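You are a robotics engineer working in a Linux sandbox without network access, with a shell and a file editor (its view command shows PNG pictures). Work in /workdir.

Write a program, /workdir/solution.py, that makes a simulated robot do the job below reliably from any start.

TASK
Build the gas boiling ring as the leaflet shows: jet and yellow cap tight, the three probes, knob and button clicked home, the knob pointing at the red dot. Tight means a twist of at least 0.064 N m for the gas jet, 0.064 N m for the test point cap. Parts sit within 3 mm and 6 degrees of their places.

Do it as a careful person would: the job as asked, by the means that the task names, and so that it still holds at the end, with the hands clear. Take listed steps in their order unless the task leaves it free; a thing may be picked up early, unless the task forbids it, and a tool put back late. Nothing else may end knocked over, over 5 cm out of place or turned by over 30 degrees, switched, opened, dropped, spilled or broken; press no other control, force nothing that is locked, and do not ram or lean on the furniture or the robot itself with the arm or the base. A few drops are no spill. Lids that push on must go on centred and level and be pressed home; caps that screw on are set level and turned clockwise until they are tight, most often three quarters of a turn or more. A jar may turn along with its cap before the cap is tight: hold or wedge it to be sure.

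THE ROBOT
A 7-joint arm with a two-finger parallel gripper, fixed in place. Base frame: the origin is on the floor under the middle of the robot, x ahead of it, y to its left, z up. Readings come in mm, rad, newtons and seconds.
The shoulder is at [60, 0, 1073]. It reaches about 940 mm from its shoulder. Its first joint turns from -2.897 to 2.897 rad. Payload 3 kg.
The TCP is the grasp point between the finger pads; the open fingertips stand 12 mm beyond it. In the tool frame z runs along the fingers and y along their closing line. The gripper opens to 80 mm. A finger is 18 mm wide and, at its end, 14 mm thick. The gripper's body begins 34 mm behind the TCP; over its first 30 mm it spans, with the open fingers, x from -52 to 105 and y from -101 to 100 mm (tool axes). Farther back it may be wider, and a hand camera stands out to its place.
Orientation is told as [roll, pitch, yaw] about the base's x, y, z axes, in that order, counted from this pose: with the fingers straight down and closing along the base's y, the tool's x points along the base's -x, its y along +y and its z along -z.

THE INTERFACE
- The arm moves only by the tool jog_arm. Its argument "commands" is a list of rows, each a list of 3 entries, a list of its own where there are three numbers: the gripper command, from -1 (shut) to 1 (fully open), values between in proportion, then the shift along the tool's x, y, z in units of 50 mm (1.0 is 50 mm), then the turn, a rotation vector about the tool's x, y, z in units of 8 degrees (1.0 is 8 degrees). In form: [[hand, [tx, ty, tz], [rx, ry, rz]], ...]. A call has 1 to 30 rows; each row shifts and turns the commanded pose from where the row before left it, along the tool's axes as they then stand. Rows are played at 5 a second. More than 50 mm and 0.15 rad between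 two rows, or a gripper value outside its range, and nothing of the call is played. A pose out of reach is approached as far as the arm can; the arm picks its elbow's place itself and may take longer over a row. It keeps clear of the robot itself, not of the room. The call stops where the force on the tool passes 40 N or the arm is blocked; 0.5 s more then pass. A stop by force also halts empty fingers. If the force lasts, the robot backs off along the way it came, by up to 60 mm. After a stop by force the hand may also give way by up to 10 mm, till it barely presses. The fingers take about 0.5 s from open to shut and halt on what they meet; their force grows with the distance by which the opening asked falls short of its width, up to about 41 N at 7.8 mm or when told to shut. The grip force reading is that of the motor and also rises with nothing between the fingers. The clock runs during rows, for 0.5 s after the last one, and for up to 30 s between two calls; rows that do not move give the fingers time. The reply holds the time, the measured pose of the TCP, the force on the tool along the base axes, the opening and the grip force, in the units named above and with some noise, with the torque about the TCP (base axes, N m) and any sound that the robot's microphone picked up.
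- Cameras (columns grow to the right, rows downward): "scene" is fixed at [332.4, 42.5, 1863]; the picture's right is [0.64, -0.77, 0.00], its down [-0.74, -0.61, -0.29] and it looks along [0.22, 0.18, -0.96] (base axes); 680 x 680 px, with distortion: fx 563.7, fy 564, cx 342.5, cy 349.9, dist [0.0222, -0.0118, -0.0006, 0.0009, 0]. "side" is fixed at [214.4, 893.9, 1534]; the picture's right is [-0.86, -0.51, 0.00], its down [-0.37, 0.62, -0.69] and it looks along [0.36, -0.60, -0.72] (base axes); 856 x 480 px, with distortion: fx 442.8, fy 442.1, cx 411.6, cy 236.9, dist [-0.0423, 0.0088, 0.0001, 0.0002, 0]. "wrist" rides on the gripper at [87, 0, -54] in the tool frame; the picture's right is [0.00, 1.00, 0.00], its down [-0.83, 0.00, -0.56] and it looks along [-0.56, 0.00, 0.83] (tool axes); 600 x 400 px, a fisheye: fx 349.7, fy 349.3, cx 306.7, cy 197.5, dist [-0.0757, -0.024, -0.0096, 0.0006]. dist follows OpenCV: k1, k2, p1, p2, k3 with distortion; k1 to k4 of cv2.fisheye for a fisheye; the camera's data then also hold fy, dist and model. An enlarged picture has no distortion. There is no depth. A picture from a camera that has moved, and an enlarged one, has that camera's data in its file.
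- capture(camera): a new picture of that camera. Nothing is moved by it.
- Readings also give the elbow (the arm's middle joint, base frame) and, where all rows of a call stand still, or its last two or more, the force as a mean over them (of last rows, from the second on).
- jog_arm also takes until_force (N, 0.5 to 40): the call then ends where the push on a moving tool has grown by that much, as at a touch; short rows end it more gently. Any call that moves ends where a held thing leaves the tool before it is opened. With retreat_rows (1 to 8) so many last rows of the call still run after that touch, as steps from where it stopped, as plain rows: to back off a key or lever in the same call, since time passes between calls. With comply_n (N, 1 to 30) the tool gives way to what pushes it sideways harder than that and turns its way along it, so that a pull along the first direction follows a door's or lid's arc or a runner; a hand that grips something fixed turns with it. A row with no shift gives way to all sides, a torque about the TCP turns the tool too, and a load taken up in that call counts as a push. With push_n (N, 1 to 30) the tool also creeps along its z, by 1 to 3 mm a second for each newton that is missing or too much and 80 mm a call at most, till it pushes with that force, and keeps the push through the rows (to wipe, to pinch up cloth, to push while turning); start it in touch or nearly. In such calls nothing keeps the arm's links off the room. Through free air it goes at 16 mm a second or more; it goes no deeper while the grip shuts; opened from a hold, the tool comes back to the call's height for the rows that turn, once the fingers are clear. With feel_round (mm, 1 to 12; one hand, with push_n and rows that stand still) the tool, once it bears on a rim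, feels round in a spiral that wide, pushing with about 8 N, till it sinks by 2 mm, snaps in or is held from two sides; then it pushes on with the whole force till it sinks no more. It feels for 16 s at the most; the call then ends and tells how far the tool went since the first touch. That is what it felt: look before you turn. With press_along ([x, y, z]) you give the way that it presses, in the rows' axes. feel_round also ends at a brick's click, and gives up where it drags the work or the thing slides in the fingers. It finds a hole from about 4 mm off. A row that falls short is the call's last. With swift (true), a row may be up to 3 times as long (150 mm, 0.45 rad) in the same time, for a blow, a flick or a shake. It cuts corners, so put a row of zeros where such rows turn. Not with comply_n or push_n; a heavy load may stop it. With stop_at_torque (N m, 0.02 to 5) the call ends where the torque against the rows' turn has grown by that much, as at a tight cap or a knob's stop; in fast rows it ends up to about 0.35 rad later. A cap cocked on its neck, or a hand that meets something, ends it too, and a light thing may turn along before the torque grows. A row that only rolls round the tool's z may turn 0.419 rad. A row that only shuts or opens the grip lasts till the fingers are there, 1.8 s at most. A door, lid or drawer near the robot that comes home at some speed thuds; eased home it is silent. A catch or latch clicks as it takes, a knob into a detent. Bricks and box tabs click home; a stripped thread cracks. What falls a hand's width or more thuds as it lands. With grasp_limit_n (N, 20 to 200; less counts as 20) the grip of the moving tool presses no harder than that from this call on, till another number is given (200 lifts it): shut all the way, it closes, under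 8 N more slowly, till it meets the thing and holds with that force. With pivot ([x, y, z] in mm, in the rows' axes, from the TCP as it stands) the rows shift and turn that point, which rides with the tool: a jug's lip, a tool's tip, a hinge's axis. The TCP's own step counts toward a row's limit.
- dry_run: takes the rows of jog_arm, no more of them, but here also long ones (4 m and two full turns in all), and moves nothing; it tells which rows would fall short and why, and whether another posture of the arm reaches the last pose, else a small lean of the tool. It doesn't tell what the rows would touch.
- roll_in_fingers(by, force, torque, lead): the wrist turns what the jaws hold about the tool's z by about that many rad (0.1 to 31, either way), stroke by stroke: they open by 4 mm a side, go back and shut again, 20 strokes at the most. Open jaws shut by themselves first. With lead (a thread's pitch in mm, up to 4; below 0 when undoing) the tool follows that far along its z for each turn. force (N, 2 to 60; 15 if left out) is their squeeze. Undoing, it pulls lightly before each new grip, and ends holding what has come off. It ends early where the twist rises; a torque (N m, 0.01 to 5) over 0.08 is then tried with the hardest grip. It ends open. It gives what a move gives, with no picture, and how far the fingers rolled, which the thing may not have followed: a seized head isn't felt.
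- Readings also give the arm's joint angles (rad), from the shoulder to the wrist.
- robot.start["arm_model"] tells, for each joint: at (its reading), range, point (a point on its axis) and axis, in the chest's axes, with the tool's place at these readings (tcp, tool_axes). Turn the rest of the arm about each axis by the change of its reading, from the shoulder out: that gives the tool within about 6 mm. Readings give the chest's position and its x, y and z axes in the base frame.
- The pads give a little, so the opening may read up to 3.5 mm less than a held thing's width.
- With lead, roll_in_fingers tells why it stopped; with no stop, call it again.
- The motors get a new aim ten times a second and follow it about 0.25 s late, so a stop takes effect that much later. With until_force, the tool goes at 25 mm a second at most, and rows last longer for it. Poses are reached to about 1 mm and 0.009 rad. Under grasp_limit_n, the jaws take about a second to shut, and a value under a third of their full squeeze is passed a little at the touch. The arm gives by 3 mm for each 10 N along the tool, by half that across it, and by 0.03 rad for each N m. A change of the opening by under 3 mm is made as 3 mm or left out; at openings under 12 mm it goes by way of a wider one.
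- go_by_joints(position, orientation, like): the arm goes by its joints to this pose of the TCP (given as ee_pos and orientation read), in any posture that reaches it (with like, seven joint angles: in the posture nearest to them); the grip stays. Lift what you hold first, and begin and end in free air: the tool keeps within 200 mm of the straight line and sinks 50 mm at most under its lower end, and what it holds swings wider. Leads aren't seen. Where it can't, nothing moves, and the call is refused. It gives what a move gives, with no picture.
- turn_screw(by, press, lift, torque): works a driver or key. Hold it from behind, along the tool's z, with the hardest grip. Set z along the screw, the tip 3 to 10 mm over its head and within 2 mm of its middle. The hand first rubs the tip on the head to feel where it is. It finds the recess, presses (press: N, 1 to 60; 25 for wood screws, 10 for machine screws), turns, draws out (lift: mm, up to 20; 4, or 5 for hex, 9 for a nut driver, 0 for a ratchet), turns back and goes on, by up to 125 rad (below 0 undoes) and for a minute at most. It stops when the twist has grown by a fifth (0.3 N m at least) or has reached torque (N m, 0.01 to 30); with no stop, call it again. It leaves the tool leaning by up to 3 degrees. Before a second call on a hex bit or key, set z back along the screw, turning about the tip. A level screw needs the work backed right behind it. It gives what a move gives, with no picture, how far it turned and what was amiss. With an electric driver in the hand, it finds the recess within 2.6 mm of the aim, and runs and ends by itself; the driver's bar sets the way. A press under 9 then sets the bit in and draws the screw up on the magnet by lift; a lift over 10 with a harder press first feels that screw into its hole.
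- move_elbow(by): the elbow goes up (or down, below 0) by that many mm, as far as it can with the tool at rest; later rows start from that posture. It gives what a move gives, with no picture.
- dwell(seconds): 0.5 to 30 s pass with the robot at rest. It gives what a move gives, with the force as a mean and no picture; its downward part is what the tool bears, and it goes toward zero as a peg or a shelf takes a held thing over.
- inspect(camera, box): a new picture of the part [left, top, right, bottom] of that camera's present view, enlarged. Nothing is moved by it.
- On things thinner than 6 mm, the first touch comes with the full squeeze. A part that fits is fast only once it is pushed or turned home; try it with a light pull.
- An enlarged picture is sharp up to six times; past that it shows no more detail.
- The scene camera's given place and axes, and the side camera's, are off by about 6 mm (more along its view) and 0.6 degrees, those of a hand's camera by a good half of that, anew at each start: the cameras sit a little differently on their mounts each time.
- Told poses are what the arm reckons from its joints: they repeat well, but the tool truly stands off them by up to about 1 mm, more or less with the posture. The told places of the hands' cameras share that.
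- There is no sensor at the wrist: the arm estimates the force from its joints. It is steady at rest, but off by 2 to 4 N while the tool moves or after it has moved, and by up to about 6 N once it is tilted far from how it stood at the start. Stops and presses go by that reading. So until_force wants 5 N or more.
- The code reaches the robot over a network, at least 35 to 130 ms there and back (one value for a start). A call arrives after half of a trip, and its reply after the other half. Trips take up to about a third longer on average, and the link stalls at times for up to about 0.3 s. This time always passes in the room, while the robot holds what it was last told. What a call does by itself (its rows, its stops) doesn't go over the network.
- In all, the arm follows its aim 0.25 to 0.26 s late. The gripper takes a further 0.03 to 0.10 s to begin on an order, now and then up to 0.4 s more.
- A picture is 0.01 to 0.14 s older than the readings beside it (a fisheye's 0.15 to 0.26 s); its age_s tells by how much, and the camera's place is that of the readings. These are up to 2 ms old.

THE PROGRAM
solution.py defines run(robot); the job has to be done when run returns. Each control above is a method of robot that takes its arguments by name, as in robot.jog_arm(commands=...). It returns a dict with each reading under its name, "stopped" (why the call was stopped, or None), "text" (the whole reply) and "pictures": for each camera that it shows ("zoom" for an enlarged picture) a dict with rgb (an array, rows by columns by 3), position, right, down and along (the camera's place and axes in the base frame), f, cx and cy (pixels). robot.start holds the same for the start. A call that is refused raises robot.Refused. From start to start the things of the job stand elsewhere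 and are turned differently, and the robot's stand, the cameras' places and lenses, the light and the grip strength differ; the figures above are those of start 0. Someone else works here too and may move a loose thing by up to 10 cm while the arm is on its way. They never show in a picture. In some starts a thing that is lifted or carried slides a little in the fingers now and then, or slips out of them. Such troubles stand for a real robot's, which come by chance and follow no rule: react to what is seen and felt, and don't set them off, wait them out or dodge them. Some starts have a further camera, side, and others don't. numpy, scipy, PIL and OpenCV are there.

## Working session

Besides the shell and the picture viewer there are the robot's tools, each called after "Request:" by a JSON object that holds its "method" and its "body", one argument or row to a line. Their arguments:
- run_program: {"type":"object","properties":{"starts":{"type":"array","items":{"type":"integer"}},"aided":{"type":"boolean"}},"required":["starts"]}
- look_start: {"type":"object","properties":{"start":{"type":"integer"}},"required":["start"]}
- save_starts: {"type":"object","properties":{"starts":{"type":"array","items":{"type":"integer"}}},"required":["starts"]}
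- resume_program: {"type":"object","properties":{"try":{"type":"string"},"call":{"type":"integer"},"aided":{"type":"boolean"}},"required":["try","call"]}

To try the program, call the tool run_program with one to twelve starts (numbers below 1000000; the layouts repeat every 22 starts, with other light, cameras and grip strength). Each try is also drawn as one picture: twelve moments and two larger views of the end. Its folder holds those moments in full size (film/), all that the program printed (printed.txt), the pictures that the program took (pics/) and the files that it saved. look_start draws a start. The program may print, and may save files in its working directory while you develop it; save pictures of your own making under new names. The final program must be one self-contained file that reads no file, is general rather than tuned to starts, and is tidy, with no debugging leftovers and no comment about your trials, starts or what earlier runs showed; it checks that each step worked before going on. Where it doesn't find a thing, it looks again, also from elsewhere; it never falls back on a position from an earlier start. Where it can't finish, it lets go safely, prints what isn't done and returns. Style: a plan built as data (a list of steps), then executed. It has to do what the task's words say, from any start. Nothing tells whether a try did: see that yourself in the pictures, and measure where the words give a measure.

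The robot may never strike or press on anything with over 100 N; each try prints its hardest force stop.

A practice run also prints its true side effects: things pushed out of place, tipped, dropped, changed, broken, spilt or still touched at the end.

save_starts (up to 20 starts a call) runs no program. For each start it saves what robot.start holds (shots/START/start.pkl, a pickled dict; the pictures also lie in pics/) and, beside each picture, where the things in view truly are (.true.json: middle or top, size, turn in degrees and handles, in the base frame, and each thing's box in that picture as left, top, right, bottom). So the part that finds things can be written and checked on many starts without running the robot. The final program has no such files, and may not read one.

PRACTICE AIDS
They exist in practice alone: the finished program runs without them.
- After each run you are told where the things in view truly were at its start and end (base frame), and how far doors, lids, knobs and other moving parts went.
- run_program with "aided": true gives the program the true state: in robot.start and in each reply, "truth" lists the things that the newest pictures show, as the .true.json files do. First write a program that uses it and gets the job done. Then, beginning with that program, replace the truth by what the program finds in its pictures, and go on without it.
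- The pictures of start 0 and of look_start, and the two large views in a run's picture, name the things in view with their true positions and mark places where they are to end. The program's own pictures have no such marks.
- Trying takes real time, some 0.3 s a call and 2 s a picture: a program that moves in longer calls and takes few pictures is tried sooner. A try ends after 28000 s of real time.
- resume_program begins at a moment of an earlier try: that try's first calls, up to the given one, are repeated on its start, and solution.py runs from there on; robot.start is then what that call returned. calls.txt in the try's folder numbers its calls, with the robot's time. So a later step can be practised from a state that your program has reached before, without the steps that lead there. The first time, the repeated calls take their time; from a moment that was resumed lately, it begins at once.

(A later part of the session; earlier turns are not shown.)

```bash
cd /workdir; cat src/g_parts.py src/i_bench.py
```

```text
# ---------------------------------------------------------------- the parts and the ways to hold them

@dataclass(eq=False)
class Hold:
    """The tool's pose in a part's frame, the part's width there, how poor a hold it is, and from how many sides at most.

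    Fingers that come down askew turn the part as they shut."""
    at: np.ndarray
    width: float
    cost: float
    sides: int = 24
    skew: float = 0.0

    @property
    def opening(self):
        return min((self.width + 21 * abs(np.sin(self.skew))) / np.cos(self.skew) + 16, 80)

    def tools(self, poses):
        """Where the tool goes to take the part in each of the poses."""
        tools = poses @ self.at
        tools[..., :3, :3] = spin(Z, self.skew)[:3, :3] @ tools[..., :3, :3]
        return tools

    def spares(self, mesh, T):
        """Whether the open hand keeps clear of the part itself."""
        x, y, z = apply(inverse(self.tools(T)) @ T, mesh.cloud(4.0)).T
        return z.min() > -32 and not np.any((np.abs(x) < 12.5) & (np.abs(y) > self.opening / 2 - 3) & (z < 13.5))


def holds(width, band, best, turns=(0,), aside=0.0, offsets=(0,), leans=(0, 15, 25, 35, 45, 55), cost=0.0,
          above=-np.inf):
    """The holds across a band of a part's height, with the hand leaning about the jaws' closing line."""
    found = []
    line = np.linspace(*band, 41)[:, None] * Z
    for lean, offset, height in itertools.product(np.unique([leans, np.negative(leans)]), offsets,
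                                                  np.arange(best - 9, best + 10, 1.5)):
        at = pose((offset, 0, height)) @ spin(Y, np.radians(lean)) @ DOWN
        x, _, z = apply(inverse(at), line).T
        touch = np.mean((np.abs(x) < 8.5) & (z > -5.5) & (z < 11)) * (band[1] - band[0])
        if touch >= 3 and apply(at, fingers(0).corners)[:, 2].min() > above:
            poor = cost + 6 / touch + (lean / 30) ** 2 + 0.02 * abs(lean) + 0.15 * abs(offset) + 0.08 * abs(height - best)
            found += [Hold(spot(0, aside, 0, turn) @ at, width, poor) for turn in turns]
    return found


def makeshift(kind, T):
    """The holds from any side on a short part as it lies; they serve to move it out of a tight place."""
    middle, found = apply(T, kind.mesh.middle), []
    line = apply(T, np.linspace(2, 14, 13)[:, None] * Z)
    for yaw, lean, depth in itertools.product(circle(24), np.radians([0, -15, 15, -30, 30, -45, 45]), (4.8, 2.5, 0)):
        tool = pose(middle, (heading(T[:, 2]) + yaw) * Z) @ spin(Y, lean) @ DOWN @ pose(-8 * Z)
        tool = raised(tool, middle[2] - depth - apply(tool, fingers(0).corners)[:, 2].min())
        x, y, z = apply(inverse(tool), line).T
        touch = np.sum((np.abs(x) < 8) & (z < 9.5))
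        if touch >= (3 if np.ptp(y) < 4 else len(line) - 3):
            at = inverse(T) @ tool
            width = 2 * round(np.ptp(apply(inverse(at), kind.mesh.corners)[:, 1]) / 2)
            found.append(Hold(at, width, 12 + 3 * abs(np.sin(2 * yaw)) + 2 * lean ** 2 - depth, 1))
    return found


def askew(kind, T):
    """The like for a long part: from above, and turning it between the fingers."""
    steep = [hold for hold in [*kind.holds, *kind.prone_holds]
             if hold.width < 20 and abs(hold.at[2, 2]) < 0.55 and (T @ hold.at)[2, 2] < -0.8]
    found = [Hold(hold.at, hold.width, hold.cost + 6 + 4 * abs(skew), 1, skew) for hold in steep[::3]
             for skew in np.radians([-15, 15, -30, 30, -45, 45, -60, 60])]
    return [hold for hold in found if hold.spares(kind.mesh, T)]


def batched(holds, size):
    """The holds in batches of one opening each, the best first."""
    batches = []
    for _, group in itertools.groupby(sorted(holds, key=lambda hold: (hold.opening, hold.cost)), lambda hold: hold.opening):
        group = list(group)
        batches += [tuple(group[first:first + size]) for first in range(0, len(group), size)]
    return sorted(batches, key=lambda batch: batch[0].cost)


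@dataclass(eq=False)
class Kind:
    """A sort of part: z is its axis, and its foot is at z = 0."""
    name: str
    paint: str
    mesh: Mesh
    holds: list
    falls: tuple
    order: int = 0
    holder: Mesh = None
    stub: Mesh = None
    share: float = 0.5
    prone_holds: list = ()

    def __post_init__(self):
        self.batches, self.prone_batches = batched(self.holds, 12), batched(self.prone_holds, 48)
        self.least = max(0.96 * min(hold.width for hold in self.holds) - 3.7, 1)
        self.twists = [spin(Z, angle / self.order) for angle in circle(3)] if self.order > 1 else [np.eye(4)]

    def spins(self):
        """Turns about its axis that leave it looking the same."""
        return np.array([spin(Z, angle) for angle in circle(self.order or 24)])

    def colour(self, height):
        """The paint to know it by at that height; white does not stand out over the base's steel."""
        return 'steel' if self.paint == 'white' and height > BENCH_HEIGHT + 50 else self.paint

    def shown(self, T):
        """What is to be seen of it on the bench, where it stands in a holder if it needs one."""
        return self.stub if self.holder and T[2, 2] > 0.9 else self.mesh

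    def squared(self, T):
        """The same pose of a round part, turned about its axis so that its y lies level."""
        return T if self.order else T @ spin(Z, heading(T[2, :2]))

    @functools.cache
    def lies(self, fallen, flat=True):
        """The ways it may be turned as it rests on the bench, on its foot or otherwise."""
        if fallen:
            ways = circle(0 if flat else 6 if self.order == 1 else 2) + np.pi / 2
            tilts = [np.eye(4)] + [spin(level(way), angle) for way in ways for angle in (0.3, 0.6)]
            return [spin(Z, yaw) @ tilt @ fall for fall in self.falls for tilt in tilts
                    for yaw in circle(1 if (tilt @ fall)[2, 2] < -0.99 and not self.order else 24)]
        tilts = [np.eye(4)] + [spin(level(way), 0.3) for way in circle(0 if flat else 6)]
        return [tilt @ spin(Z, yaw / (self.order or 1)) for tilt in tilts
                for yaw in circle(24 // self.order if self.order else 1)]


def bored(radius, height, bevel):
    return lathe([(0, 10), (4.3, 10), (4.3, 1), (5.3, 0), (radius, 0), (radius, height - bevel),
                  (radius - bevel, height), (0, height)], 24)


def probe(name, paint, tip):
    sleeve, length = [(6, 11.6), (6, 38), (4, 41), *tip], tip[-1][1]
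    by_the_ends = [Hold(pose((back, 0, length / 2), -np.pi / 2 * Y) @ spin(Z, turn), length, 9)
                   for back in (6.5, 8) for turn in (np.pi / 2, -np.pi / 2)]
    return Kind(name, paint, Mesh(lathe([(0, 0), (4.5, 0), (4.5, 11.6), *sleeve], 16)),
                holds(12, (12, 38), 33, leans=(0, 15, 30, 45)) + holds(12, (12, 38), 28, **LYING), (ON_SIDE,),
                holder=PROBE_HOLDER, stub=Mesh(lathe([(0, 11.6), *sleeve], 16)), share=0.3, prone_holds=by_the_ends)


def pan_rest(foot):
    return Mesh(block((-7, 7), (-7, 7), (foot, 80.5)),
                prism([(-73.9, 72), (-7, 58.9), (-7, 80.6), (-70.8, 80.6), (-73.9, 78.7)], -6, 6, spin(X, np.pi / 2)))


def prone_holds(mesh):
    """The holds on a pan rest that lies on its side: across its post, and across the depth of its arm."""
    arm = pose((0, 0, 73), -np.pi / 2 * Y) @ spin(Z, np.pi / 2)
    found = holds(14, (10, 58), 38, (np.pi / 2, -np.pi / 2), **LYING)
    found += [Hold(arm @ hold.at, hold.width, hold.cost)
              for hold in holds(14, (25, 65), 40, BOTH_WAYS, offsets=(-9.5, -7.5, 7.5, 9.5), leans=(65, 90), cost=3.0)]
    return [hold for hold in found if hold.spares(mesh, np.eye(4))]


ON_SIDE, UPSIDE_DOWN = spin(Y, np.pi / 2), spin(Y, np.pi)
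LYING = dict(offsets=(-10, -8.5, -7, -5.5, -4, 4, 5.5, 7, 8.5, 10), leans=(*range(30, 66, 5), 90), cost=1.0)
BOTH_WAYS = (0, np.pi)

YELLOW_CAP = Kind('test point cap', 'yellow', Mesh(bored(9, 15, 1)),
                  holds(18, (0, 14), 15) + holds(18, (0, 14), 12, **LYING), (ON_SIDE, UPSIDE_DOWN))
JET = Kind('gas jet', 'brass', Mesh(lathe([(0, 10), (4.3, 10), (4.3, 1), (5.3, 0), (8.5, 0), (8.5, 16), (4, 20), (0, 20)], 6)),
           holds(16, (0, 16), 14) + holds(16, (0, 16), 12, **LYING), (ON_SIDE,), 6)
IGNITER = probe('igniter', 'white', [(1, 41), (1, 53), (0, 53)])
THERMOCOUPLE = probe('thermocouple', 'copper', [(3, 41), (3, 50), (1.2, 56), (0, 56)])
PILOT = probe('pilot burner', 'blue', [(6, 47.1), (6, 50), (0, 50)])
SPILL_RING = Kind('spill ring', 'black', Mesh(lathe([(60.8, 0), (86.7, 0), (86.7, 17.6), (82, 17.6), (82, 2.8), (64.75, 2.8),
                                                     (64.75, 6.2), (60.8, 6.2)], 48)),
                  holds(4.2, (3, 17.6), 19.5, BOTH_WAYS, aside=84.3, leans=(0, 15, 30), above=7.4), (UPSIDE_DOWN,))
BODY = Kind('burner body', 'steel', Mesh(lathe([(15.5, 0), (21, 0), (21, 26), (23, 34), (29, 34), (29, 44), (23.7, 44),
                                                (22.5, 42.8), (22.5, 36), (15.5, 36)])),
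            holds(58, (34, 44), 42), (spin(Y, 1.33), UPSIDE_DOWN))
FLAME_RING = Kind('flame ring', 'brass', Mesh(lathe([(16, 0), (21, 0), (21, 7), (29, 7), (29, 19), (17, 19), (16, 18)])),
                  holds(58, (7, 19), 19.5), (UPSIDE_DOWN,))
BURNER_CAP = Kind('burner cap', 'black', Mesh(lathe([(0, 0), (15, 0), (15, 5.7), (29, 5.7), (29, 13.2), (18, 15.5), (0, 16)])),
                  holds(58, (5.7, 13.2), 16.5), (UPSIDE_DOWN,))
PAN_REST = Kind('pan rest', 'black', pan_rest(0), holds(14, (30, 80.5), 73, BOTH_WAYS),
                (spin(X, np.pi / 2), spin(X, -np.pi / 2), spin(Y, -0.82)), 1, REST_HOLDER, pan_rest(22),
                prone_holds=prone_holds(pan_rest(0)))
BEZEL = Kind('knob bezel', 'red', Mesh(lathe([(12.5, 0), (28, 0), (28, 6), (26, 8), (12.5, 8)])),
             holds(56, (0, 6), 12.8), (UPSIDE_DOWN,))
KNOB = Kind('gas knob', 'black', Mesh(bored(20, 13, 2), block((-5, 5), (-18.6, 18.6), (13, 28.2)),
                                      block((-1.6, 1.6), (3.9, 17.1), (28, 28.3))),
            holds(10, (13, 28.2), 26, (np.pi / 2, -np.pi / 2), above=14)
            + holds(40, (0, 11), 14, circle(12), leans=(0, 20), cost=1.5),
            (spin(Y, 2.25), spin(Y, -2.25), UPSIDE_DOWN), 1)
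BUTTON = Kind('spark button', 'red', Mesh(bored(9, 16, 2)),
              holds(18, (0, 14), 15) + holds(18, (0, 14), 12, **LYING), (ON_SIDE, UPSIDE_DOWN))


# ---------------------------------------------------------------- what stands on the bench

ROLLERS = (JET, YELLOW_CAP, BUTTON)


@dataclass(eq=False)
class Part:
    kind: Kind
    pose: np.ndarray = None
    score: float = 0.0

    @property
    def middle(self):
        return apply(self.pose, self.kind.mesh.middle)

    def batches(self, anyhow=False):
        """The holds on it as it lies, with the makeshift ones if it is only to be moved."""
        kind = self.kind
        if self.pose[2, 2] > 0.9:
            return kind.batches
        spare = [] if not anyhow else askew(kind, self.pose) if kind.holder else makeshift(kind, self.pose) if kind in ROLLERS else []
        return kind.batches + kind.prone_batches + batched(spare, 48)

    def overlaps(self, other, share=0.35):
        """Whether more than that share of the one lies over or under the other."""
        ours, theirs = (apply(part.pose, part.kind.mesh.skin(part.kind.mesh.size / 14)[0]) for part in (self, other))
        if np.linalg.norm(self.middle - other.middle) > self.kind.mesh.size + other.kind.mesh.size:
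            return False
        near = np.linalg.norm(ours[:, None, :2] - theirs[:, :2], axis=-1) < 5
        return max(near.any(axis=0).mean(), near.any(axis=1).mean()) > share


def find_base(view, guess):
    """The base's pose near a guess of its middle, and how surely the picture shows it."""
    poses = [spot(*guess, yaw) for yaw in circle(72)]
    found = [fit(BASE, T, [view], [20, 20, 10, 1e-3, 1e-3, 0.1], (10, 6, 4, 2.5, 1.5), count=400)
             for _, T in search(view, lambda T: BASE, poses, 150, 6)[:4]]
    T, support = max(found, key=lambda pair: pair[1][0])
    return T, support[0]


def calibrate(base, views):
    """The base's pose, and how the hand's camera sits on its mount, from pictures of the base and the fingers."""
    meshes = [BASE] * len(views) + [fingers(round(view.opening, 1)) for view in views]

    def placed(values):
        return base @ pose(values[:3], values[3:6]), pose(values[6:9], values[9:])

    def settled(values, reaches):
        def seen(values):
            T, mount = placed(values)
            return [apply(inverse(trace.view.told @ mount) @ (T if mesh is BASE else trace.view.tool), trace.points)
                    for trace, mesh in zip(traces, meshes)]

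        for reach in reaches:
            T, mount = placed(values)
            for view in views:
                view.camera = view.told @ mount
            traces = [Trace(view, BASE, T, reach, 500, hand_screens(view)) for view in views]
            traces += [Trace(view, mesh, view.tool, reach, 150) for view, mesh in zip(views, meshes[len(views):])]
            values = adjust(traces, seen, values, [15, 15, 15, 1e-3, 1e-3, 0.05, 4, 4, 5, 0.008, 0.008, 0.008], reach)
        return np.array([trace.support(points, 0.5) for trace, points in zip(traces, seen(values))]), values

    rough = settled(np.zeros(12), (12, 8, 5, 3, 2))[1]
    deeper = np.r_[-Z, np.zeros(3), (inverse(views[0].told) @ views[0].tool)[:3, 2], np.zeros(3)]
    supports, values = max((settled(rough + depth * deeper, (2, 1.5, 1, 0.8)) for depth in range(-12, 13, 3)),
                           key=lambda pair: pair[0].sum())
    return *placed(values), supports[:len(views)].min()


def colour_cast(base, views):
    """The hues that the light lends to the bare steel of the base's plate."""
    plate = apply(base, [(x, y, 0) for x in range(-100, 101, 8) for y in range(-150, 101, 8)])
    tones = np.vstack([view.rgb[tuple(pixels[view.inside(pixels)].astype(int).T[::-1])]
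                       for view in views for pixels in [view.project(plate)]])
    warm, sunny, light = hues(tones)
    usable = (light > 40) & (light < 240)
    return np.median([warm[usable], sunny[usable]], axis=1) if usable.sum() > 50 else (0, 0)


def find_leaflet(view, front):
    """The leaflet's pose, given a frame at the base's far edge whose y points away from the robot."""
    poses = [front @ spot(x, 70, 0, turn) for x in (-120, 0, 120) for turn in np.radians(np.arange(-36, 37, 3))]
    found = [fit(LEAFLET, T, [view], [20, 20, 1, 1e-3, 1e-3, 0.1], (10, 6, 4), count=300)
             for _, T in search(view, lambda T: LEAFLET, poses, 90, 5, 'steel')[:6]]
    scores = [support[0] * paint_share(view, LEAFLET, T, 'steel') for T, support in found]
    return found[np.argmax(scores)][0], max(scores)


def from_above(views, masks, height):
    """The masks of the pictures as they fall on a level, on the grid of a height map."""
    for view, mask in zip(views, masks):
        to_camera = inverse(view.camera)
        origin = apply(to_camera, (Relief.CORNER, Relief.CORNER, height))
        lens = np.array([[view.f, 0, view.middle[0]], [0, view.f, view.middle[1]], [0, 0, 1]])
        warp = lens @ np.c_[to_camera[:3, 1::-1] * Relief.CELL, origin]
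        yield cv2.warpPerspective(mask, warp, (Relief.COUNT, Relief.COUNT), flags=cv2.INTER_LINEAR | cv2.WARP_INVERSE_MAP)


def patches(mask, least):
    """The outlines of the mask's patches of at least that area."""
    mask = cv2.morphologyEx(mask.astype(np.uint8), cv2.MORPH_OPEN, np.ones((3, 3)))
    mask = cv2.morphologyEx(mask, cv2.MORPH_CLOSE, np.ones((17, 17)))
    return [line for line in cv2.findContours(mask, cv2.RETR_EXTERNAL, cv2.CHAIN_APPROX_NONE)[0] if cv2.contourArea(line) > least]


def cloth_in(view, floor):
    """1 where the picture shows the bundle of cloth, and far below 0 where it surely shows something else."""
    outline = np.zeros(view.rgb.shape[:2], np.float32)
    scale = view.scale(view.on_plane(view.size / 2, floor))
    lines = patches(paint(view, 'orange') > 0.5, 2500 * scale ** 2)
    if lines:
        cv2.fillConvexPoly(outline, cv2.convexHull(np.vstack(lines)), 1)
    other = np.maximum(paint(view, 'bench'), paint(view, 'clear') - paint(view, 'steel') - paint(view, 'copper'))
    return outline - 10 * (1 - outline) * other


def rectangle(line):
    """The corners of the rectangle whose sides run along the most of an outline."""
    points, found = line[:, 0] - line[:, 0].mean(axis=0), []
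    for angle in np.radians(np.arange(0, 90, 0.5)):
        ways = np.array([level(angle + quarter)[:2] for quarter in circle(4)])
        votes = [ndimage.gaussian_filter1d(np.bincount(np.rint(reach[reach > 0.7 * reach.max()]).astype(int)) * 1.0, 0.8, mode='constant')
                 for reach in ways @ points.T]
        sides = ways * [[np.argmax(vote)] for vote in votes]
        found.append((sum(map(max, votes)), sides + np.roll(sides, 1, axis=0)))
    return np.rint(max(found, key=lambda pair: pair[0])[1] + line[:, 0].mean(axis=0)).astype(np.int32)


def map_ground(views, floor):
    """The bench's top with its mats and the cloth."""
    ground = Relief(floor)
    green, bench = (sum(from_above(views, [paint(view, name) for view in views], floor + MAT)) for name in ('green', 'bench'))
    for line in patches(green > 0.5 * bench + 0.02, 20000 / Relief.CELL ** 2):
        cv2.fillConvexPoly(ground.heights, rectangle(line), floor + MAT)
    masks = [cloth_in(view, floor) for view in views]
    for height in floor + np.arange(10, CLOTH, 10):
        lines = patches(sum(from_above(views, masks, height)) > 0.5, 1000 / Relief.CELL ** 2)
        cv2.fillPoly(ground.heights, sorted(lines, key=cv2.contourArea)[-1:], float(height + 10))
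    ground.soft = ground.heights > floor + 2 * MAT
    return ground


def in_the_open(view, kind, T, ground):
    """How fully the picture shows that part, with the bench or the base round it (0 to 1)."""
    middle = apply(T, kind.mesh.middle)
    ring = middle * [1, 1, 0] + ground.support(middle) * Z + np.array([level(a) for a in circle(24)]) * (kind.mesh.size * 0.55 + 9)
    around = paint_at(view, 'bench' if ground.support(middle) < ground.floor + 30 else 'clear', ring).sum() / 24
    return paint_share(view, kind.mesh, T, 'clear') * ramp(around, 0.1, 0.4)


def find_parts(views, ground, blocks, wanted, others, fallen):
    """The wanted kinds' parts in the pictures and their close rivals, the surest first, each in a place of its own."""
    found = []
    for kind in sorted(set(wanted), key=lambda kind: -kind.mesh.size):
        turns = kind.lies(False)[:24 if kind is PAN_REST else 1] + (kind.lies(True)[::2] if fallen else [])
        marks = [(score, apply(T, kind.mesh.middle), view) for view in views
                 for score, T in sweep(view, kind, ground, blocks, turns)]
        tried = []
        for _, place, view in sorted(marks, key=lambda mark: -mark[0]):
            fresh = all(np.linalg.norm(place - other) > 12 for other, seen_in in tried if seen_in is view)
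            if fresh and len(tried) < 4 + 4 * wanted.count(kind) and not any(
                    np.linalg.norm((place - part.middle)[:2]) < part.kind.mesh.size / 2 and part.kind.paint == kind.paint
                    and part.kind.mesh.size > 2 * kind.mesh.size for part in [*others, *found] if part.score > SURE):
                tried.append((place, view))
                ways = (False, True) if fallen or kind in ROLLERS else (False,)
                T, scores = recognise(kind, [view], place, 12, ground, ways, tries=2)
                found.append(Part(kind, T, scores[0] * in_the_open(view, kind, T, ground)))
        for view in views:
            view.kept = {'paints': view.kept['paints']}
    parts = []
    for part in sorted(found, key=lambda part: -part.score):
        spare = wanted.count(part.kind) - sum(other.kind is part.kind for other in parts)
        if part.score > (SEEN if spare > 0 else RIVAL) and spare > -2 and not any(map(part.overlaps, [*others, *parts])):
            parts.append(part)
    return parts


class Bench:
    """What is known of the bench: the base, the ground, the loose parts and those that are fitted."""

    def __init__(self):
        self.base, self.leaflet, self.ground = None, None, Relief(BENCH_HEIGHT + 280)
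        self.loose, self.holders, self.missed, self.fitted = [], [], [], {}

    def built(self):
        return [Part(step.kind, self.base @ at, 1.0) for step, at in self.fitted.items()]

    def screens(self, point, without=None):
        """The parts that may stand in the way of a close look at the point."""
        return [(part.kind.mesh, part.pose) for part in self.loose + self.built()
                if part is not without and np.linalg.norm(part.middle - point) < 200]

    def relief(self, *without):
        """All that stands on the bench; or all that is firm, other than parts that are to be taken."""
        relief = self.ground.copy(firm=bool(without))
        solids = [(part.kind.mesh, part.pose) for part in self.loose + self.built()
                  if not any(other.kind is part.kind and apart(other.pose, part.pose) < 1 for other in without)]
        for mesh, T in solids + self.holders + ([] if self.base is None else [(BASE, self.base)]):
            relief.add(mesh, T)
        return relief

    def note_holder(self, part):
        """Notes where the holder is that an upright part stands in, if it needs one and stands on the bench."""
        if part.kind.holder and part.pose[2, 2] > 0.98 and part.pose[2, 3] < self.ground.floor + 2 * MAT:
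            self.holders = [(mesh, T) for mesh, T in self.holders if apart(T, part.pose) > 20]
            self.holders.append((part.kind.holder, spot(*part.pose[:3, 3], heading(part.pose[:, 0]))))

    def admits(self, part):
        """Whether to believe in a loose part there; it takes more where the fingers have shut on nothing."""
        middle = apply(inverse(self.base), part.middle)
        inside = np.any((np.linalg.norm(FITTINGS[:, :2] - middle[:2], axis=1) < 3) & (FITTINGS[:, 2] > middle[2] + 2))
        misses = sum(np.linalg.norm(place - part.middle) < 12 for place in self.missed)
        return (part.score > SEEN + 0.07 * misses and np.linalg.norm(part.middle[:2]) < 1050
                and (part.kind.mesh.size > 40 or not inside))

    def furnish(self, ground):
        """Takes that as the ground, with the base and the leaflet on it."""
        self.ground = ground
        ground.add(PLATE_TOP, self.base)
        for T in self.leaflet:
            ground.add(LEAFLET, T)

    def bare_round(self, part):
        """Takes the mats and the cloth round a part to be no higher than its foot; the fingers will feel if they are."""
        ground, foot = self.ground, apply(part.pose, part.kind.mesh.corners)[:, 2].min()
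        reach = int(part.kind.mesh.size / 2 + 30) // 2
        patch = tuple(slice(at - reach, at + reach + 1) for at in ground.cells(part.middle))
        heights = ground.heights[patch]
        doubted = (ground.soft[patch] | (heights < ground.floor + 2 * MAT)) & (heights > foot)
        heights[doubted] = max(foot, ground.floor)

    def blocks(self, highest):
        """The middles of squares that cover the bench within reach of the base, where it is no higher than that."""
        middle, square = self.place(0, 0), np.arange(-12, 13) * BLOCK
        right, away = self.place(1, 0) - middle, self.place(0, 1) - middle
        places = [middle + (x, y, 0) for x in square for y in square
                  if abs(right @ (x, y, 0)) < 660 and -300 < away @ (x, y, 0) < 260]
        places = [np.r_[place[:2], self.ground.support(place)] for place in places]
        return [place for place in places if place[2] < self.ground.floor + highest]

    def free_places(self, relief, radius, shoulder):
        """A few flat and roomy places on the mats and on the base, well within reach."""
        places = [self.place(right, away) for right in range(-480, 481, 15) for away in range(-180, 181, 15)]
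        places = np.array([place for place in places if relief.is_flat(place, radius)])
        places[:, 2] = relief.under(places)
        rise = places[:, 2] - relief.floor
        places = places[(np.abs(rise - MAT) < 1) | (np.abs(rise - PLATE) < 2)]
        crowding = sum(ramp(relief.under(places, margin) - places[:, 2], 0, 40) for margin in (30, 60, 100))
        picked = []
        for place in places[np.argsort(crowding + np.abs(np.linalg.norm((places - shoulder)[:, :2], axis=1) - 540) / 100)]:
            if len(picked) < 6 and all(np.linalg.norm(place - other) > 90 for other in picked):
                picked.append(place)
        return picked

    def place(self, right, away):
        """A point of the bench's top, counted from the base's middle as the robot sees it."""
        middle = apply(self.base, (0, -24, -PLATE))
        back = self.base[:3, 1] * np.sign(self.base[:3, 1] @ middle)
        return middle + right * np.cross(back, Z) + away * back
```

```bash
cd /workdir; cat src/j_hand.py
```

```text
# ---------------------------------------------------------------- moving the hand over the bench

HEADROOM, TOUCH = 10.0, 7.0
LINE_OF_SIGHT = np.array([-0.56, 0, 0.83])
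TURNS = np.array([spin(Z, angle) for angle in circle(24)])


def arch(heights):
    """The lowest line that bends only downward and passes over all the heights."""
    marks, top = np.arange(len(heights)), heights.copy()
    for first, last in itertools.combinations(marks, 2):
        top = np.maximum(top, np.interp(marks, [first, last], heights[[first, last]], -np.inf, -np.inf))
    return top


def alike(tools, other):
    return np.all(np.abs(tools - other)[..., :3, :] < [0.35, 0.35, 0.35, 7], axis=(-2, -1))


@dataclass
class Grip:
    cost: float
    hold: Hold = None
    tool: np.ndarray = None


def best_grip(batches, entries, exits):
    """The best hold that takes a part from its place to a goal; its cost is infinite where there is none."""
    best = Grip(np.inf)
    for batch in batches:
        if batch[0].cost < best.cost and np.isfinite(exits(batch)).any():
            tools, costs = entries(batch)
            costs = costs + exits(batch)
            if costs.min() < best.cost:
                best = Grip(costs.min(), batch[np.argmin(costs)], tools[np.argmin(costs)])
    return best


class Hand:
    """Moves the gripper, and the part in it, clear of what stands on the bench."""

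    def __init__(self, arm, bench):
        self.arm, self.bench = arm, bench
        self.held, self.width, self.origin = None, 0.0, None

    @property
    def carried(self):
        """The held part's pose in the room."""
        return self.arm.tool @ self.held.pose

    def safe_heights(self, tools):
        relief = self.bench.relief()
        room = np.minimum(relief.hand_room(tools, self.arm.opening, 12), relief.arm_room(self.arm.posture(tools), 12))
        if self.held:
            room = np.minimum(room, relief.room(apply(tools @ self.held.pose, self.held.kind.mesh.cloud(4.0)), 12))
        return tools[:, 2, 3] + HEADROOM - room

    def rise(self, height=0.0):
        """Lifts the tool straight up by so much, or more till it is clear of its neighbours."""
        tool = self.arm.tool
        height = max(height, self.safe_heights(tool[None])[0] - tool[2, 3])
        if height > 2:
            self.arm.move(raised(tool, height), step=12 if self.held else 25)

    def approach(self, target):
        """Goes to the target, or as low over it as is safe from the side."""
        arm = self.arm
        self.rise()
        if arm.wound:
            arm.unwind()
        way = arm.between(arm.tool, target, 10 if self.held else 13, 0.042)
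        heights = self.safe_heights(way)
        heights[1:-1] = ndimage.maximum_filter1d(heights, 3)[1:-1]
        heights[[0, -1]] = np.maximum(heights, way[:, 2, 3])[[0, -1]]
        way[:, 2, 3] = arch(heights)
        arm.move(*way[:0:-3][::-1])
        arm.lift_elbow()
        if apart(arm.tool, way[-1]) > 1.5:
            arm.move(way[-1])

    def lower(self, target, force=TOUCH):
        """Sinks straight to the target, or till something resists; gives how far over it the tool stays."""
        arm = self.arm
        gap = (arm.tool - target)[2, 3]
        miss = inverse(arm.tool) @ raised(target, gap)
        if np.linalg.norm(miss[:3, 3]) > 6 or np.linalg.norm(rotvec(miss)) > 0.1:
            raise Hitch('the arm does not reach the place')
        for height, step in ((max(gap - 2, 0), 2.0), (12.0, 5.0), (4.0, 2.0), (0.0, 2.0)):
            if (height < gap - 1 or not height) and arm.follow([raised(target, height)], step, until_force=force):
                break
        return (arm.tool - target)[2, 3]

    def press(self, force, harder=False, **options):
        """Presses straight down till something clicks or the time is up, and takes the load off again."""
        arm = self.arm
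        down = (arm.tool[:3, :3].T @ -Z).tolist()
        for _ in range(1 if options else 2):
            if not arm.heard:
                arm.call('jog_arm', commands=arm.still(12), push_n=force, press_along=down, **options)
        if harder and not arm.heard:
            arm.follow([raised(arm.tool, -2)], 0.5, until_force=6)
        if arm.reading['force'][2] > 12:
            arm.move(raised(arm.tool, 0.02 * arm.reading['force'][2]))

    def straighten(self, seat):
        """Leans the held part, whose foot has found the seat's mouth, till it stands right over the seat."""
        carried = self.carried
        foot, grip = np.r_[seat[:2, 3], carried[2, 3]], apply(carried, inverse(self.held.pose)[2, 3] * Z)
        tool = pose(foot) @ swing(grip - foot, Z) @ pose(-foot) @ self.arm.tool
        self.arm.move(tool)
        self.held.pose = inverse(tool) @ pose(foot, carried[:3, :3])

    def grasp(self, part, hold):
        """Shuts on the part, and checks that it is between the fingers."""
        self.arm.set_jaws(0)
        if self.arm.opening < part.kind.least:
            self.bench.missed.append(part.middle)
        if not part.kind.least <= self.arm.opening < hold.width + 3.5:
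            raise Hitch(f'the fingers shut on {self.arm.opening:.1f} mm, not on the {part.kind.name}')
        self.bench.loose.remove(part)
        self.bench.note_holder(part)
        pivot = self.arm.tool[:3, 3]
        self.origin = pose(pivot, hold.skew * Z) @ shifted(part.pose, -pivot)
        self.held, self.width = Part(part.kind, inverse(self.arm.tool) @ self.origin), self.arm.opening

    def release(self):
        """Opens a little; gives the part as it is left."""
        part = Part(self.held.kind, self.carried, 1.0)
        self.held = None
        self.arm.set_jaws(self.width + 9)
        return part

    def back_off(self):
        """Draws the fingers back along their own line if they stand under something."""
        if self.bench.relief().hand_room(self.arm.tool[None], self.arm.opening, 0)[0] < -8:
            self.arm.move(self.arm.tool @ pose(-36 * Z), step=9)

    def has_lost_it(self):
        return self.arm.opening < self.held.kind.least

    def costs(self, relief, tools, width, opening):
        """How poor each tool pose is for holding something of that width; infinite where the hand has no room."""
        shape, tools = tools.shape[:-2], tools.reshape(-1, 4, 4)
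        costs = np.where((tools[:, 2, 2] < -0.3) & (np.abs(tools[:, 2, 1]) < 0.5), 4 * tools[:, 2, 1] ** 2, np.inf)

        def barred(room):
            return np.where(room < 0.7, np.inf, 0)

        def of_arm(tools):
            posture = self.arm.posture(tools)
            return 2 * posture.strain + barred(relief.arm_room(posture, 2))

        def of_hand(tools):
            swept = np.vstack([fingers(gap).cloud(3.0) for gap in range(round(width), round(opening), 24)])
            room = np.minimum(relief.hand_room(tools, opening, 2), relief.room(apply(tools, swept), 0))
            wide = relief.hand_room(tools, opening, 6, 2)
            return barred(room) + 0.5 * ramp(room, 3, 0.7) + ramp(room - wide, 0, 4) * ramp(wide, 3, 0)

        for stage in (lambda tools: barred(relief.hand_room(tools, opening, 2, 20)), of_arm, of_hand):
            left = np.isfinite(costs)
            if left.any():
                costs[left] += stage(tools[left])
        return costs.reshape(shape)

    def entries(self, relief, part, shunned=(), near=None):
        """A function that gives, for a batch of holds, the best tool pose to take the part with each, and its cost."""
        spins = part.kind.spins()

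        @functools.cache
        def judge(batch):
            tools = np.array([hold.tools(part.pose @ spins[:batch[0].sides]) for hold in batch])
            costs = self.costs(relief, tools, batch[0].width, batch[0].opening) + [[hold.cost] for hold in batch]
            costs += sum(2 * alike(tools, other) for other in shunned)
            if near is not None:
                costs += np.linalg.norm((tools - near)[..., :3, :3], axis=(-2, -1))
            return tools[np.arange(len(batch)), costs.argmin(axis=1)], costs.min(axis=1)
        return judge

    def exits(self, relief, goals):
        """A function that tells how poor each hold of a batch is for setting a part down at the best of the goals."""
        @functools.cache
        def judge(batch):
            tools = np.array([goals @ hold.at for hold in batch])
            grazing = ramp(tools[..., 2, :3] @ LINE_OF_SIGHT, -0.5, -0.15)
            return (self.costs(relief, tools, batch[0].width, batch[0].width + 9) + 2 * grazing).min(axis=1, initial=np.inf)
        return judge

    def plan_grip(self, part, goals, shunned=(), near=None, anyhow=False, gone=()):
        relief = self.bench.relief(part, *gone)
        return best_grip(part.batches(anyhow), self.entries(relief, part, shunned, near), self.exits(relief, goals))

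    def can_take(self, part, *gone):
        """Whether the hand has room for any hold on the part, were those other parts gone."""
        entries = self.entries(self.bench.relief(part, *gone), part)
        return any(np.isfinite(entries(batch)[1]).any() for batch in part.batches(anyhow=True))

    def plan_halt(self, part, goals):
        """Poses in which the part can be set down, to be taken again for one of the goals or for a further halt."""
        relief, kind = self.bench.relief(part), part.kind
        here, onward = self.entries(relief, part), self.exits(relief, goals)
        batches = [batch for batch in part.batches(anyhow=True) if np.isfinite(here(batch)[1]).any()]
        places = self.bench.free_places(relief, kind.mesh.size / 2 + 10, self.arm.shoulder)
        standing = [resting(kind, np.eye(4), place, relief) for place in places if not kind.holder]
        lying = [resting(kind, spin(Z, yaw) @ fall, place, relief)
                 for place in places for fall in kind.falls if -0.9 < fall[2, 2] < 0.5 for yaw in circle(8)]
        to_stand = self.exits(relief, np.reshape([T @ TURNS[::2] for T in standing[:3]], (-1, 4, 4)))
        for halts, exits in ((standing, onward), (lying, onward), (lying, to_stand)):
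            costs = [best_grip(Part(kind, T).batches(), self.entries(relief, Part(kind, T)), exits).cost for T in halts]
            for cost, T in sorted(zip(costs, halts), key=lambda pair: pair[0])[:16]:
                poses = T @ (kind.spins() if halts is lying else TURNS)
                if np.isfinite(cost) and np.isfinite(best_grip(batches, here, self.exits(relief, poses)).cost):
                    return poses
        for place in [] if kind.holder and part.pose[2, 2] > 0.9 else places:
            poses = np.array([resting(kind, turn @ pose(turn=part.pose[:3, :3]), place, relief) for turn in TURNS])
            if np.isfinite(best_grip(batches, here, self.exits(relief, poses)).cost):
                return poses
        raise Hitch(f'no hold takes the {kind.name} to its seat')

    def plan_placing(self, goals, shunned=()):
        """The goal at which the hand has the best place, holding the part as it does."""
        tools = goals @ inverse(self.held.pose)
        for relief, lift in itertools.product((self.bench.relief(), self.bench.relief(self.held)), (0, 1.5, 3)):
            costs = self.costs(relief, raised(tools, lift), self.width + 1.2, self.width + 10)
            if np.isfinite(costs.min()):
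                costs += sum(2 * alike(tools, other) for other in shunned)
                return goals[np.argmin(costs + 0.1 * np.abs(self.arm.posture(tools).roll + 0.785))]
        raise Hitch(f'the hand has no room to set the {self.held.kind.name} down')
```

```bash
cd /workdir; cat src/l_job.py
```

```text
# ---------------------------------------------------------------- the job

@dataclass(eq=False)
class Step:
    """A part, its seat in the base's frame, how far over the seat it first meets the base, what makes it fast,
    and whether the work so far is looked over after it."""
    name: str
    kind: Kind
    seat: np.ndarray
    mouth: float
    fix: str
    review: bool = False


PLAN = [
    Step('gas jet', JET, spot(0, 0, 12.1), 8.7, 'screw'),
    Step('test point cap', YELLOW_CAP, spot(*TEST_POINT, 4.8), 9, 'screw'),
    Step('igniter', IGNITER, spot(*PROBE_SEATS['left']), 12, 'click'),
    Step('thermocouple', THERMOCOUPLE, spot(*PROBE_SEATS['front']), 12, 'click'),
    Step('pilot burner', PILOT, spot(*PROBE_SEATS['right']), 12, 'click'),
    Step('spill ring', SPILL_RING, spot(0, 0), 7.9, 'lay'),
    Step('burner body', BODY, spot(0, 0), 12.1, 'lay'),
    Step('flame ring', FLAME_RING, spot(0, 0, 37), 7, 'lay'),
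    Step('burner cap', BURNER_CAP, spot(0, 0, 50.3), 5.7, 'lay', review=True),
    *[Step(f'pan rest {number}', PAN_REST, corner, 25.9, 'lay') for number, corner in enumerate(CORNERS, 1)],
    Step('knob bezel', BEZEL, spot(*SPINDLE), 8.5, 'lay'),
    Step('gas knob', KNOB, spot(*SPINDLE, 8.5), 9.3, 'click'),
    Step('spark button', BUTTON, spot(*STEM, 3.8), 7.9, 'click'),
]
ATTEMPTS, TWIST, PITCH, THREAD = 16, 0.125, 1.25, 3.7
TROUBLES = (Hitch, ArithmeticError, LookupError, ValueError, cv2.error)


class Fitter:
    """Carries out the steps of a plan."""

    def __init__(self, robot, plan):
        self.arm, self.bench = Arm(robot), Bench()
        self.hand = Hand(self.arm, self.bench)
        self.scout = Scout(self.hand, [step.kind for step in plan])
        self.plan, self.shunned = plan, []

    def prepare(self):
        """Finds the base and the parts; tells whether there is a base to build on."""
        scout = self.scout
        for stage in (scout.find_site, scout.stock):
            for _ in range(3):
                try:
                    stage()
                    break
                except TROUBLES as trouble:
                    print(f'looking round: {trouble}')
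            else:
                return False
        return True

    def left(self):
        return [step for step in self.plan if step not in self.bench.fitted]

    def seated(self, step):
        """The step's part as it is to sit."""
        return Part(step.kind, self.bench.base @ step.seat)

    def loosen(self, step, at):
        """Counts a fitted part as loose again."""
        del self.bench.fitted[step]
        self.bench.loose.append(Part(step.kind, self.bench.base @ at, 1.0))

    def goals(self, step):
        """The poses in which the part may be left on its seat."""
        turns = TURNS[:1] if step.kind.order == 1 else TURNS
        return raised(self.bench.base @ step.seat @ turns, THREAD * (step.fix == 'screw'))

    def pick(self, part, view, goals, anyhow=False):
        """Takes the part with a hold that suits one of the goals; tells whether there is such a hold."""
        arm, hand = self.arm, self.hand
        tool, opening, views = None, None, [view]
        for _ in range(4):
            grip = hand.plan_grip(part, goals, self.shunned, tool, anyhow)
            if np.isinf(grip.cost):
                return False
            if grip.hold.opening == opening and alike(grip.tool, tool):
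                break
            tool, opening = grip.tool, grip.hold.opening
            hand.approach(raised(tool @ pose(-45 * Z), 10))
            arm.set_jaws(opening)
            view = self.scout.eyes.zoom(part.middle, 22 + 0.6 * part.kind.mesh.size)
            if not self.scout.refine(part, [*views, view], 8):
                view = self.scout.examine(part, views)
            if not view:
                raise Hitch(f'the {part.kind.name} is no longer where it was seen')
            views.append(view)
        self.shunned.append(grip.tool)
        hand.approach(grip.tool)
        gap = hand.lower(grip.tool)
        if gap > 3:
            raise Hitch(f'the fingers met something {gap:.0f} mm over the {part.kind.name}')
        hand.grasp(part, grip.hold)
        hand.rise(8)
        return True

    def set_down(self, goals, look=True):
        """Leaves the held part at one of the poses."""
        hand = self.hand
        goal = hand.plan_placing(goals)
        hand.approach(raised(goal, 25) @ inverse(hand.held.pose))
        if look and goal[2, 2] > 0.9:
            self.scout.gauge()
        tool = raised(goal, -2) @ inverse(hand.held.pose)
        hand.approach(tool)
        if hand.lower(tool) > 12 and look:
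            raise Hitch(f'the {hand.held.kind.name} met something over the bench')
        self.let_go()

    def put_aside(self):
        """Leaves the held part in its holder or at a free place, turned as it lay before or else as it hangs now."""
        hand, kind, relief = self.hand, self.hand.held.kind, self.bench.relief()
        places = self.bench.free_places(relief, kind.mesh.size / 2 + 10, self.arm.shoulder)
        choices = [[resting(kind, turn @ pose(turn=lie[:3, :3]), place, relief) for place in places for turn in TURNS]
                   for lie in (hand.origin, hand.carried)]
        choices.insert(0 if kind.holder and hand.origin[2, 2] > 0.9 else 2, [hand.origin])
        for goals in filter(None, choices):
            with contextlib.suppress(Hitch):
                return self.set_down(np.array(goals), look=False)
            if not hand.held or hand.has_lost_it():
                break
        raise Hitch(f'the {kind.name} was not put aside')

    def regauge(self):
        """Measures the held part afresh, over a free place where nothing else is seen behind it."""
        arm, hand = self.arm, self.hand
        for place in self.bench.free_places(self.bench.relief(), 20, arm.shoulder)[:1]:
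            turn = heading(place - arm.shoulder) - heading(hand.carried[:3, 3] - arm.shoulder)
            hand.approach(pose(place + 20 * Z, turn * Z) @ pose(turn=hand.carried[:3, :3]) @ inverse(hand.held.pose))
        self.scout.gauge(doubt=0.02)

    def choose(self, step, parts):
        """Of like parts: one that stands in the step's seat, else a fallen one that can be taken, else the nearest."""
        seat = self.seated(step).pose

        def rank(part):
            upright = part.pose[2, 2] > 0.95
            urgency = 0 if apart(part.pose, seat) < 30 else 2 if upright else 1 if self.hand.can_take(part) else 3
            return urgency, apart(part.pose, self.bench.base)
        return min(parts, key=rank) if len(parts) > 1 else parts[0]

    def stands(self, part):
        """Steps that leave a pan rest for a while in a free holder, or turned aside in a free socket."""
        bench, kind = self.bench, part.kind
        seats = [(step.seat @ spin(Z, angle), step.mouth) for step in self.left() if step.kind is kind for angle in circle(4)[1:]]
        seats += [(inverse(bench.base) @ T @ spin(Z, angle), mesh.corners[:, 2].max())
                  for mesh, T in bench.holders if mesh is kind.holder for angle in circle(4)]
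        return [Step(kind.name, kind, seat, mouth, 'lay') for seat, mouth in seats
                if kind is PAN_REST and all(apart(other.pose, bench.base @ seat) > 30 for other in bench.loose if other is not part)]

    def best_stand(self, part, crowded):
        """The stand that suits the part on its way to a seat, far from a part that it crowds; or None."""
        hand, found = self.hand, [(np.inf, None)]
        seats = np.vstack([self.goals(step) for step in self.left() if step.kind is part.kind])
        for stand in self.stands(part):
            there = self.seated(stand)
            cost = hand.plan_grip(part, self.goals(stand), self.shunned).cost
            if np.isfinite(cost):
                cost += hand.plan_grip(there, seats, gone=[part]).cost
                found.append((cost + (20 * ramp(apart(there.pose, crowded.pose), 380, 150) if crowded else 0), stand))
        return min(found, key=lambda pair: pair[0])[1]

    def neighbour(self, part):
        """A part that has to go before the hand has room at this one; where none does, the map is doubted."""
        bench = self.bench
        fitted = {Part(step.kind, bench.base @ at, 1.0): step for step, at in bench.fitted.items() if step.kind is PAN_REST}
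        near = sorted((other for other in [*bench.loose, *fitted] if other is not part),
                      key=lambda other: np.linalg.norm(other.middle - part.middle))
        for count, other in enumerate(near[:8], 1):
            if self.hand.can_take(part, *near[:count]):
                if other in fitted:
                    self.loosen(fitted[other], bench.fitted[fitted[other]])
                return other
        bench.bare_round(part)
        raise Hitch(f'the hand has no room to take the {part.kind.name}')

    def blocker(self, step):
        """The topmost of the later steps' parts that lie over the step's seat, if there is one."""
        bench, seated = self.bench, self.seated(step)
        for other in self.plan[self.plan.index(step):]:
            if other in bench.fitted and other.fix == 'lay' and self.seated(other).overlaps(seated, 0.1):
                self.loosen(other, bench.fitted[other])
        parts = [part for part in bench.loose if part.kind is not step.kind and part.overlaps(seated, 0.1)]
        return max(parts, key=lambda part: part.middle[2], default=None)

    def fetch(self, step):
        """Takes the step's part or one that is in its way, with halts where no one hold will do.

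        Gives the step whose seat it is to go to."""
        hand, in_way, crowded = self.hand, None, None
        for _ in range(8):
            in_way = in_way or self.blocker(step)
            if in_way:
                part, view = self.scout.locate(in_way.kind, functools.partial(min, key=lambda part: apart(part.pose, in_way.pose)))
            else:
                part, view = self.scout.locate(step.kind, functools.partial(self.choose, step))
            aim = next(other for other in [step, *self.left()] if other.kind is part.kind)
            due = not in_way or step.kind.holder and part.kind.holder is step.kind.holder and part.pose[2, 3] < self.bench.base[2, 3] - 20
            started = aim.fix == 'screw' and apart(part.pose, self.seated(aim).pose) < aim.mouth - 2
            if due and (started or self.pick(part, view, self.goals(aim))):
                return aim
            if not hand.can_take(part):
                in_way, crowded = self.neighbour(part), part
                continue
            stand = self.best_stand(part, crowded)
            if stand and self.pick(part, view, self.goals(stand)):
                return stand
            halts = hand.plan_halt(part, np.vstack([self.goals(other) for other in [aim, *self.stands(part)]]))
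            if self.pick(part, view, halts, anyhow=True):
                self.set_down(halts)
                in_way = crowded = None
        raise Hitch(f'no hold takes the {step.kind.name} to its seat')

    def offer(self, step):
        """Brings the held part onto its seat as far as it goes freely."""
        arm, hand, bench = self.arm, self.hand, self.bench
        goal = hand.plan_placing(self.goals(step), self.shunned)
        self.shunned.append(goal @ inverse(hand.held.pose))
        arm.heard.clear()
        goal = pose(step.seat[:3, 3], (inverse(bench.base) @ goal)[:3, :3])

        def tool(height):
            return raised(bench.base @ goal, height) @ inverse(hand.held.pose)

        def take_aim():
            view = self.scout.gauge()
            if step.seat[2, 3] > -PLATE / 2:
                self.scout.follow_base(view)

        hand.approach(tool(step.mouth + 25))
        take_aim()
        hand.approach(tool(step.mouth + 15))
        if hand.lower(tool(step.mouth + 5)) > 3:
            raise Hitch(f'the {step.name} met something over its seat')
        take_aim()
        height = hand.lower(tool(-2)) - 2
        if step.kind.holder and height > step.mouth - 7:
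            hand.press(8, feel_round=8 if step.kind is PAN_REST else 5)
            if (arm.tool - tool(0))[2, 3] < height - 1.5:
                hand.straighten(bench.base @ goal)
            height = hand.lower(tool(-2)) - 2
        elif step.mouth + 3 > height > step.mouth - 2.5:
            hand.press(8, feel_round=4)
            height = (arm.tool - tool(0))[2, 3]
        if step.fix == 'lay' and step.mouth - 1.5 > height > 2.5:
            height = hand.lower(tool(-2) if step.kind.holder else raised(arm.tool, -height - 2), 2.5 * TOUCH) - 2
        if height > (2.5 if step.fix == 'lay' else step.mouth - 2.5):
            raise Hitch(f'the {step.name} stays {height:.1f} mm over its seat')

    def let_go(self):
        self.bench.loose.append(self.hand.release())
        self.hand.back_off()

    def part_of(self, step):
        """The loose part that is nearest to the step's seat, of those that suit it."""
        seat = self.seated(step).pose
        return min((part for part in self.bench.loose if part.kind is step.kind), key=lambda part: apart(part.pose, seat))

    def lay(self, step):
        self.let_go()

    def click(self, step):
        """Presses the part home; if it doesn't click, lets it settle and presses again, harder."""
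        arm, hand = self.arm, self.hand
        for attempt in range(3):
            if attempt:
                arm.set_jaws(hand.width + 9)
                arm.set_jaws(0)
            hand.press(30, harder=attempt > 0)
            if arm.heard:
                return self.let_go()
        raise Hitch(f'the {step.name} does not click')

    def screw(self, step):
        """Takes the part from straight above, and turns it till a second try finds it as tight as the first."""
        arm, hand = self.arm, self.hand
        if hand.held:
            self.let_go()
        part, seat = self.part_of(step), self.seated(step).pose
        tools = raised(seat @ TURNS, (part.pose - seat)[2, 3] + 15) @ DOWN
        tool = tools[np.argmin(arm.posture(tools).strain + np.abs(arm.posture(tools).roll + 1.5))]
        hand.approach(raised(tool, 40))
        arm.set_jaws(28)
        self.scout.follow_base(self.scout.eyes.zoom(part.middle, 60))
        tool = shifted(tool, (self.seated(step).pose - seat)[:3, 3])
        hand.approach(tool)
        hand.lower(tool)
        stops = 0
        for _ in range(5):
            text = arm.call('roll_in_fingers', by=25, force=20, torque=TWIST, lead=PITCH)['text']
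            stops = stops + 1 if 'rose to the torque' in text or 'turns too hard' in text else 0
            if stops == 2:
                return
        raise Hitch(f'the {step.name} does not get tight')

    def confirm(self, step):
        """Looks whether the part sits in its place."""
        bench, scout, part = self.bench, self.scout, self.part_of(step)
        self.hand.rise(60)
        view = scout.eyes.zoom(part.middle, 55 + 0.4 * step.kind.mesh.size)
        scout.follow_base(view)
        seated, at = scout.verify(step, view)
        if not seated:
            part.pose = bench.base @ at
            raise Hitch(f'the {step.name} does not sit right')
        bench.loose.remove(part)
        bench.fitted[step] = at

    def review(self):
        """Looks and tells whether the parts that merely lie on the base are all still in their places."""
        bench, scout, view, count = self.bench, self.scout, None, len(self.bench.fitted)
        for index, step in reversed(list(enumerate(self.plan))):
            covered = any(other in bench.fitted and self.seated(other).overlaps(self.seated(step), 0.6)
                          for other in self.plan[index + 1:])
            if step in bench.fitted and step.fix == 'lay' and not covered:
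                if view is None:
                    view = scout.look(apply(bench.base, (0, -15, 30)), 280, 175, 0.2)
                    scout.follow_base(view)
                seated, at = scout.verify(step, view)
                if not seated:
                    print(f'{step.name}: it has left its place')
                    self.loosen(step, at)
        return len(bench.fitted) == count

    def recover(self):
        """Brings the hand clear after a hitch, and notes where a lost part may have fallen."""
        hand = self.hand
        if hand.held and hand.has_lost_it():
            part = hand.release()
            part.pose = resting(part.kind, np.eye(4), part.middle, self.bench.ground)
            self.bench.loose.append(part)
        elif not hand.held:
            self.arm.set_jaws(self.arm.opening + 9)
        hand.rise(20)

    def perform(self, step):
        """Works at the step till it is done or an earlier one turns out to be undone; tells whether to go on."""
        hand, aim, offers, upset = self.hand, step, 0, False
        self.shunned = []
        for _ in range(ATTEMPTS):
            try:
                if upset:
                    self.recover()
                if hand.held and (not offers or offers >= (6 if hand.held.kind.holder else 3)):
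                    self.put_aside()
                if upset and not hand.held and not self.review() or step in self.bench.fitted:
                    return True
                if hand.held and offers % 2:
                    self.regauge()
                if not hand.held:
                    offers = 0
                    aim = self.fetch(step)
                if hand.held:
                    offers += 1
                    self.offer(aim)
                getattr(self, aim.fix)(aim)
                if aim in self.plan:
                    self.confirm(aim)
                if aim is step:
                    if step.review or not self.left():
                        self.review()
                    return True
                upset = False
            except TROUBLES as trouble:
                print(f'{step.name}: {trouble}')
                upset = True
        return False

    def withdraw(self):
        """Puts down what is still in the fingers, and lifts the hand clear."""
        hand = self.hand
        for _ in range(3):
            try:
                self.recover()
                if hand.held:
                    self.put_aside()
                return hand.rise(80)
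            except TROUBLES as trouble:
                print(f'withdrawing: {trouble}')


def run(robot):
    fitter = Fitter(robot, PLAN)
    if fitter.prepare():
        for _ in range(3 * len(PLAN)):
            if not fitter.left() or not fitter.perform(fitter.left()[0]):
                break
        fitter.withdraw()
    left = ', '.join(step.name for step in fitter.left())
    print(f'Not done: {left}' if left else 'The boiling ring is built.')
```

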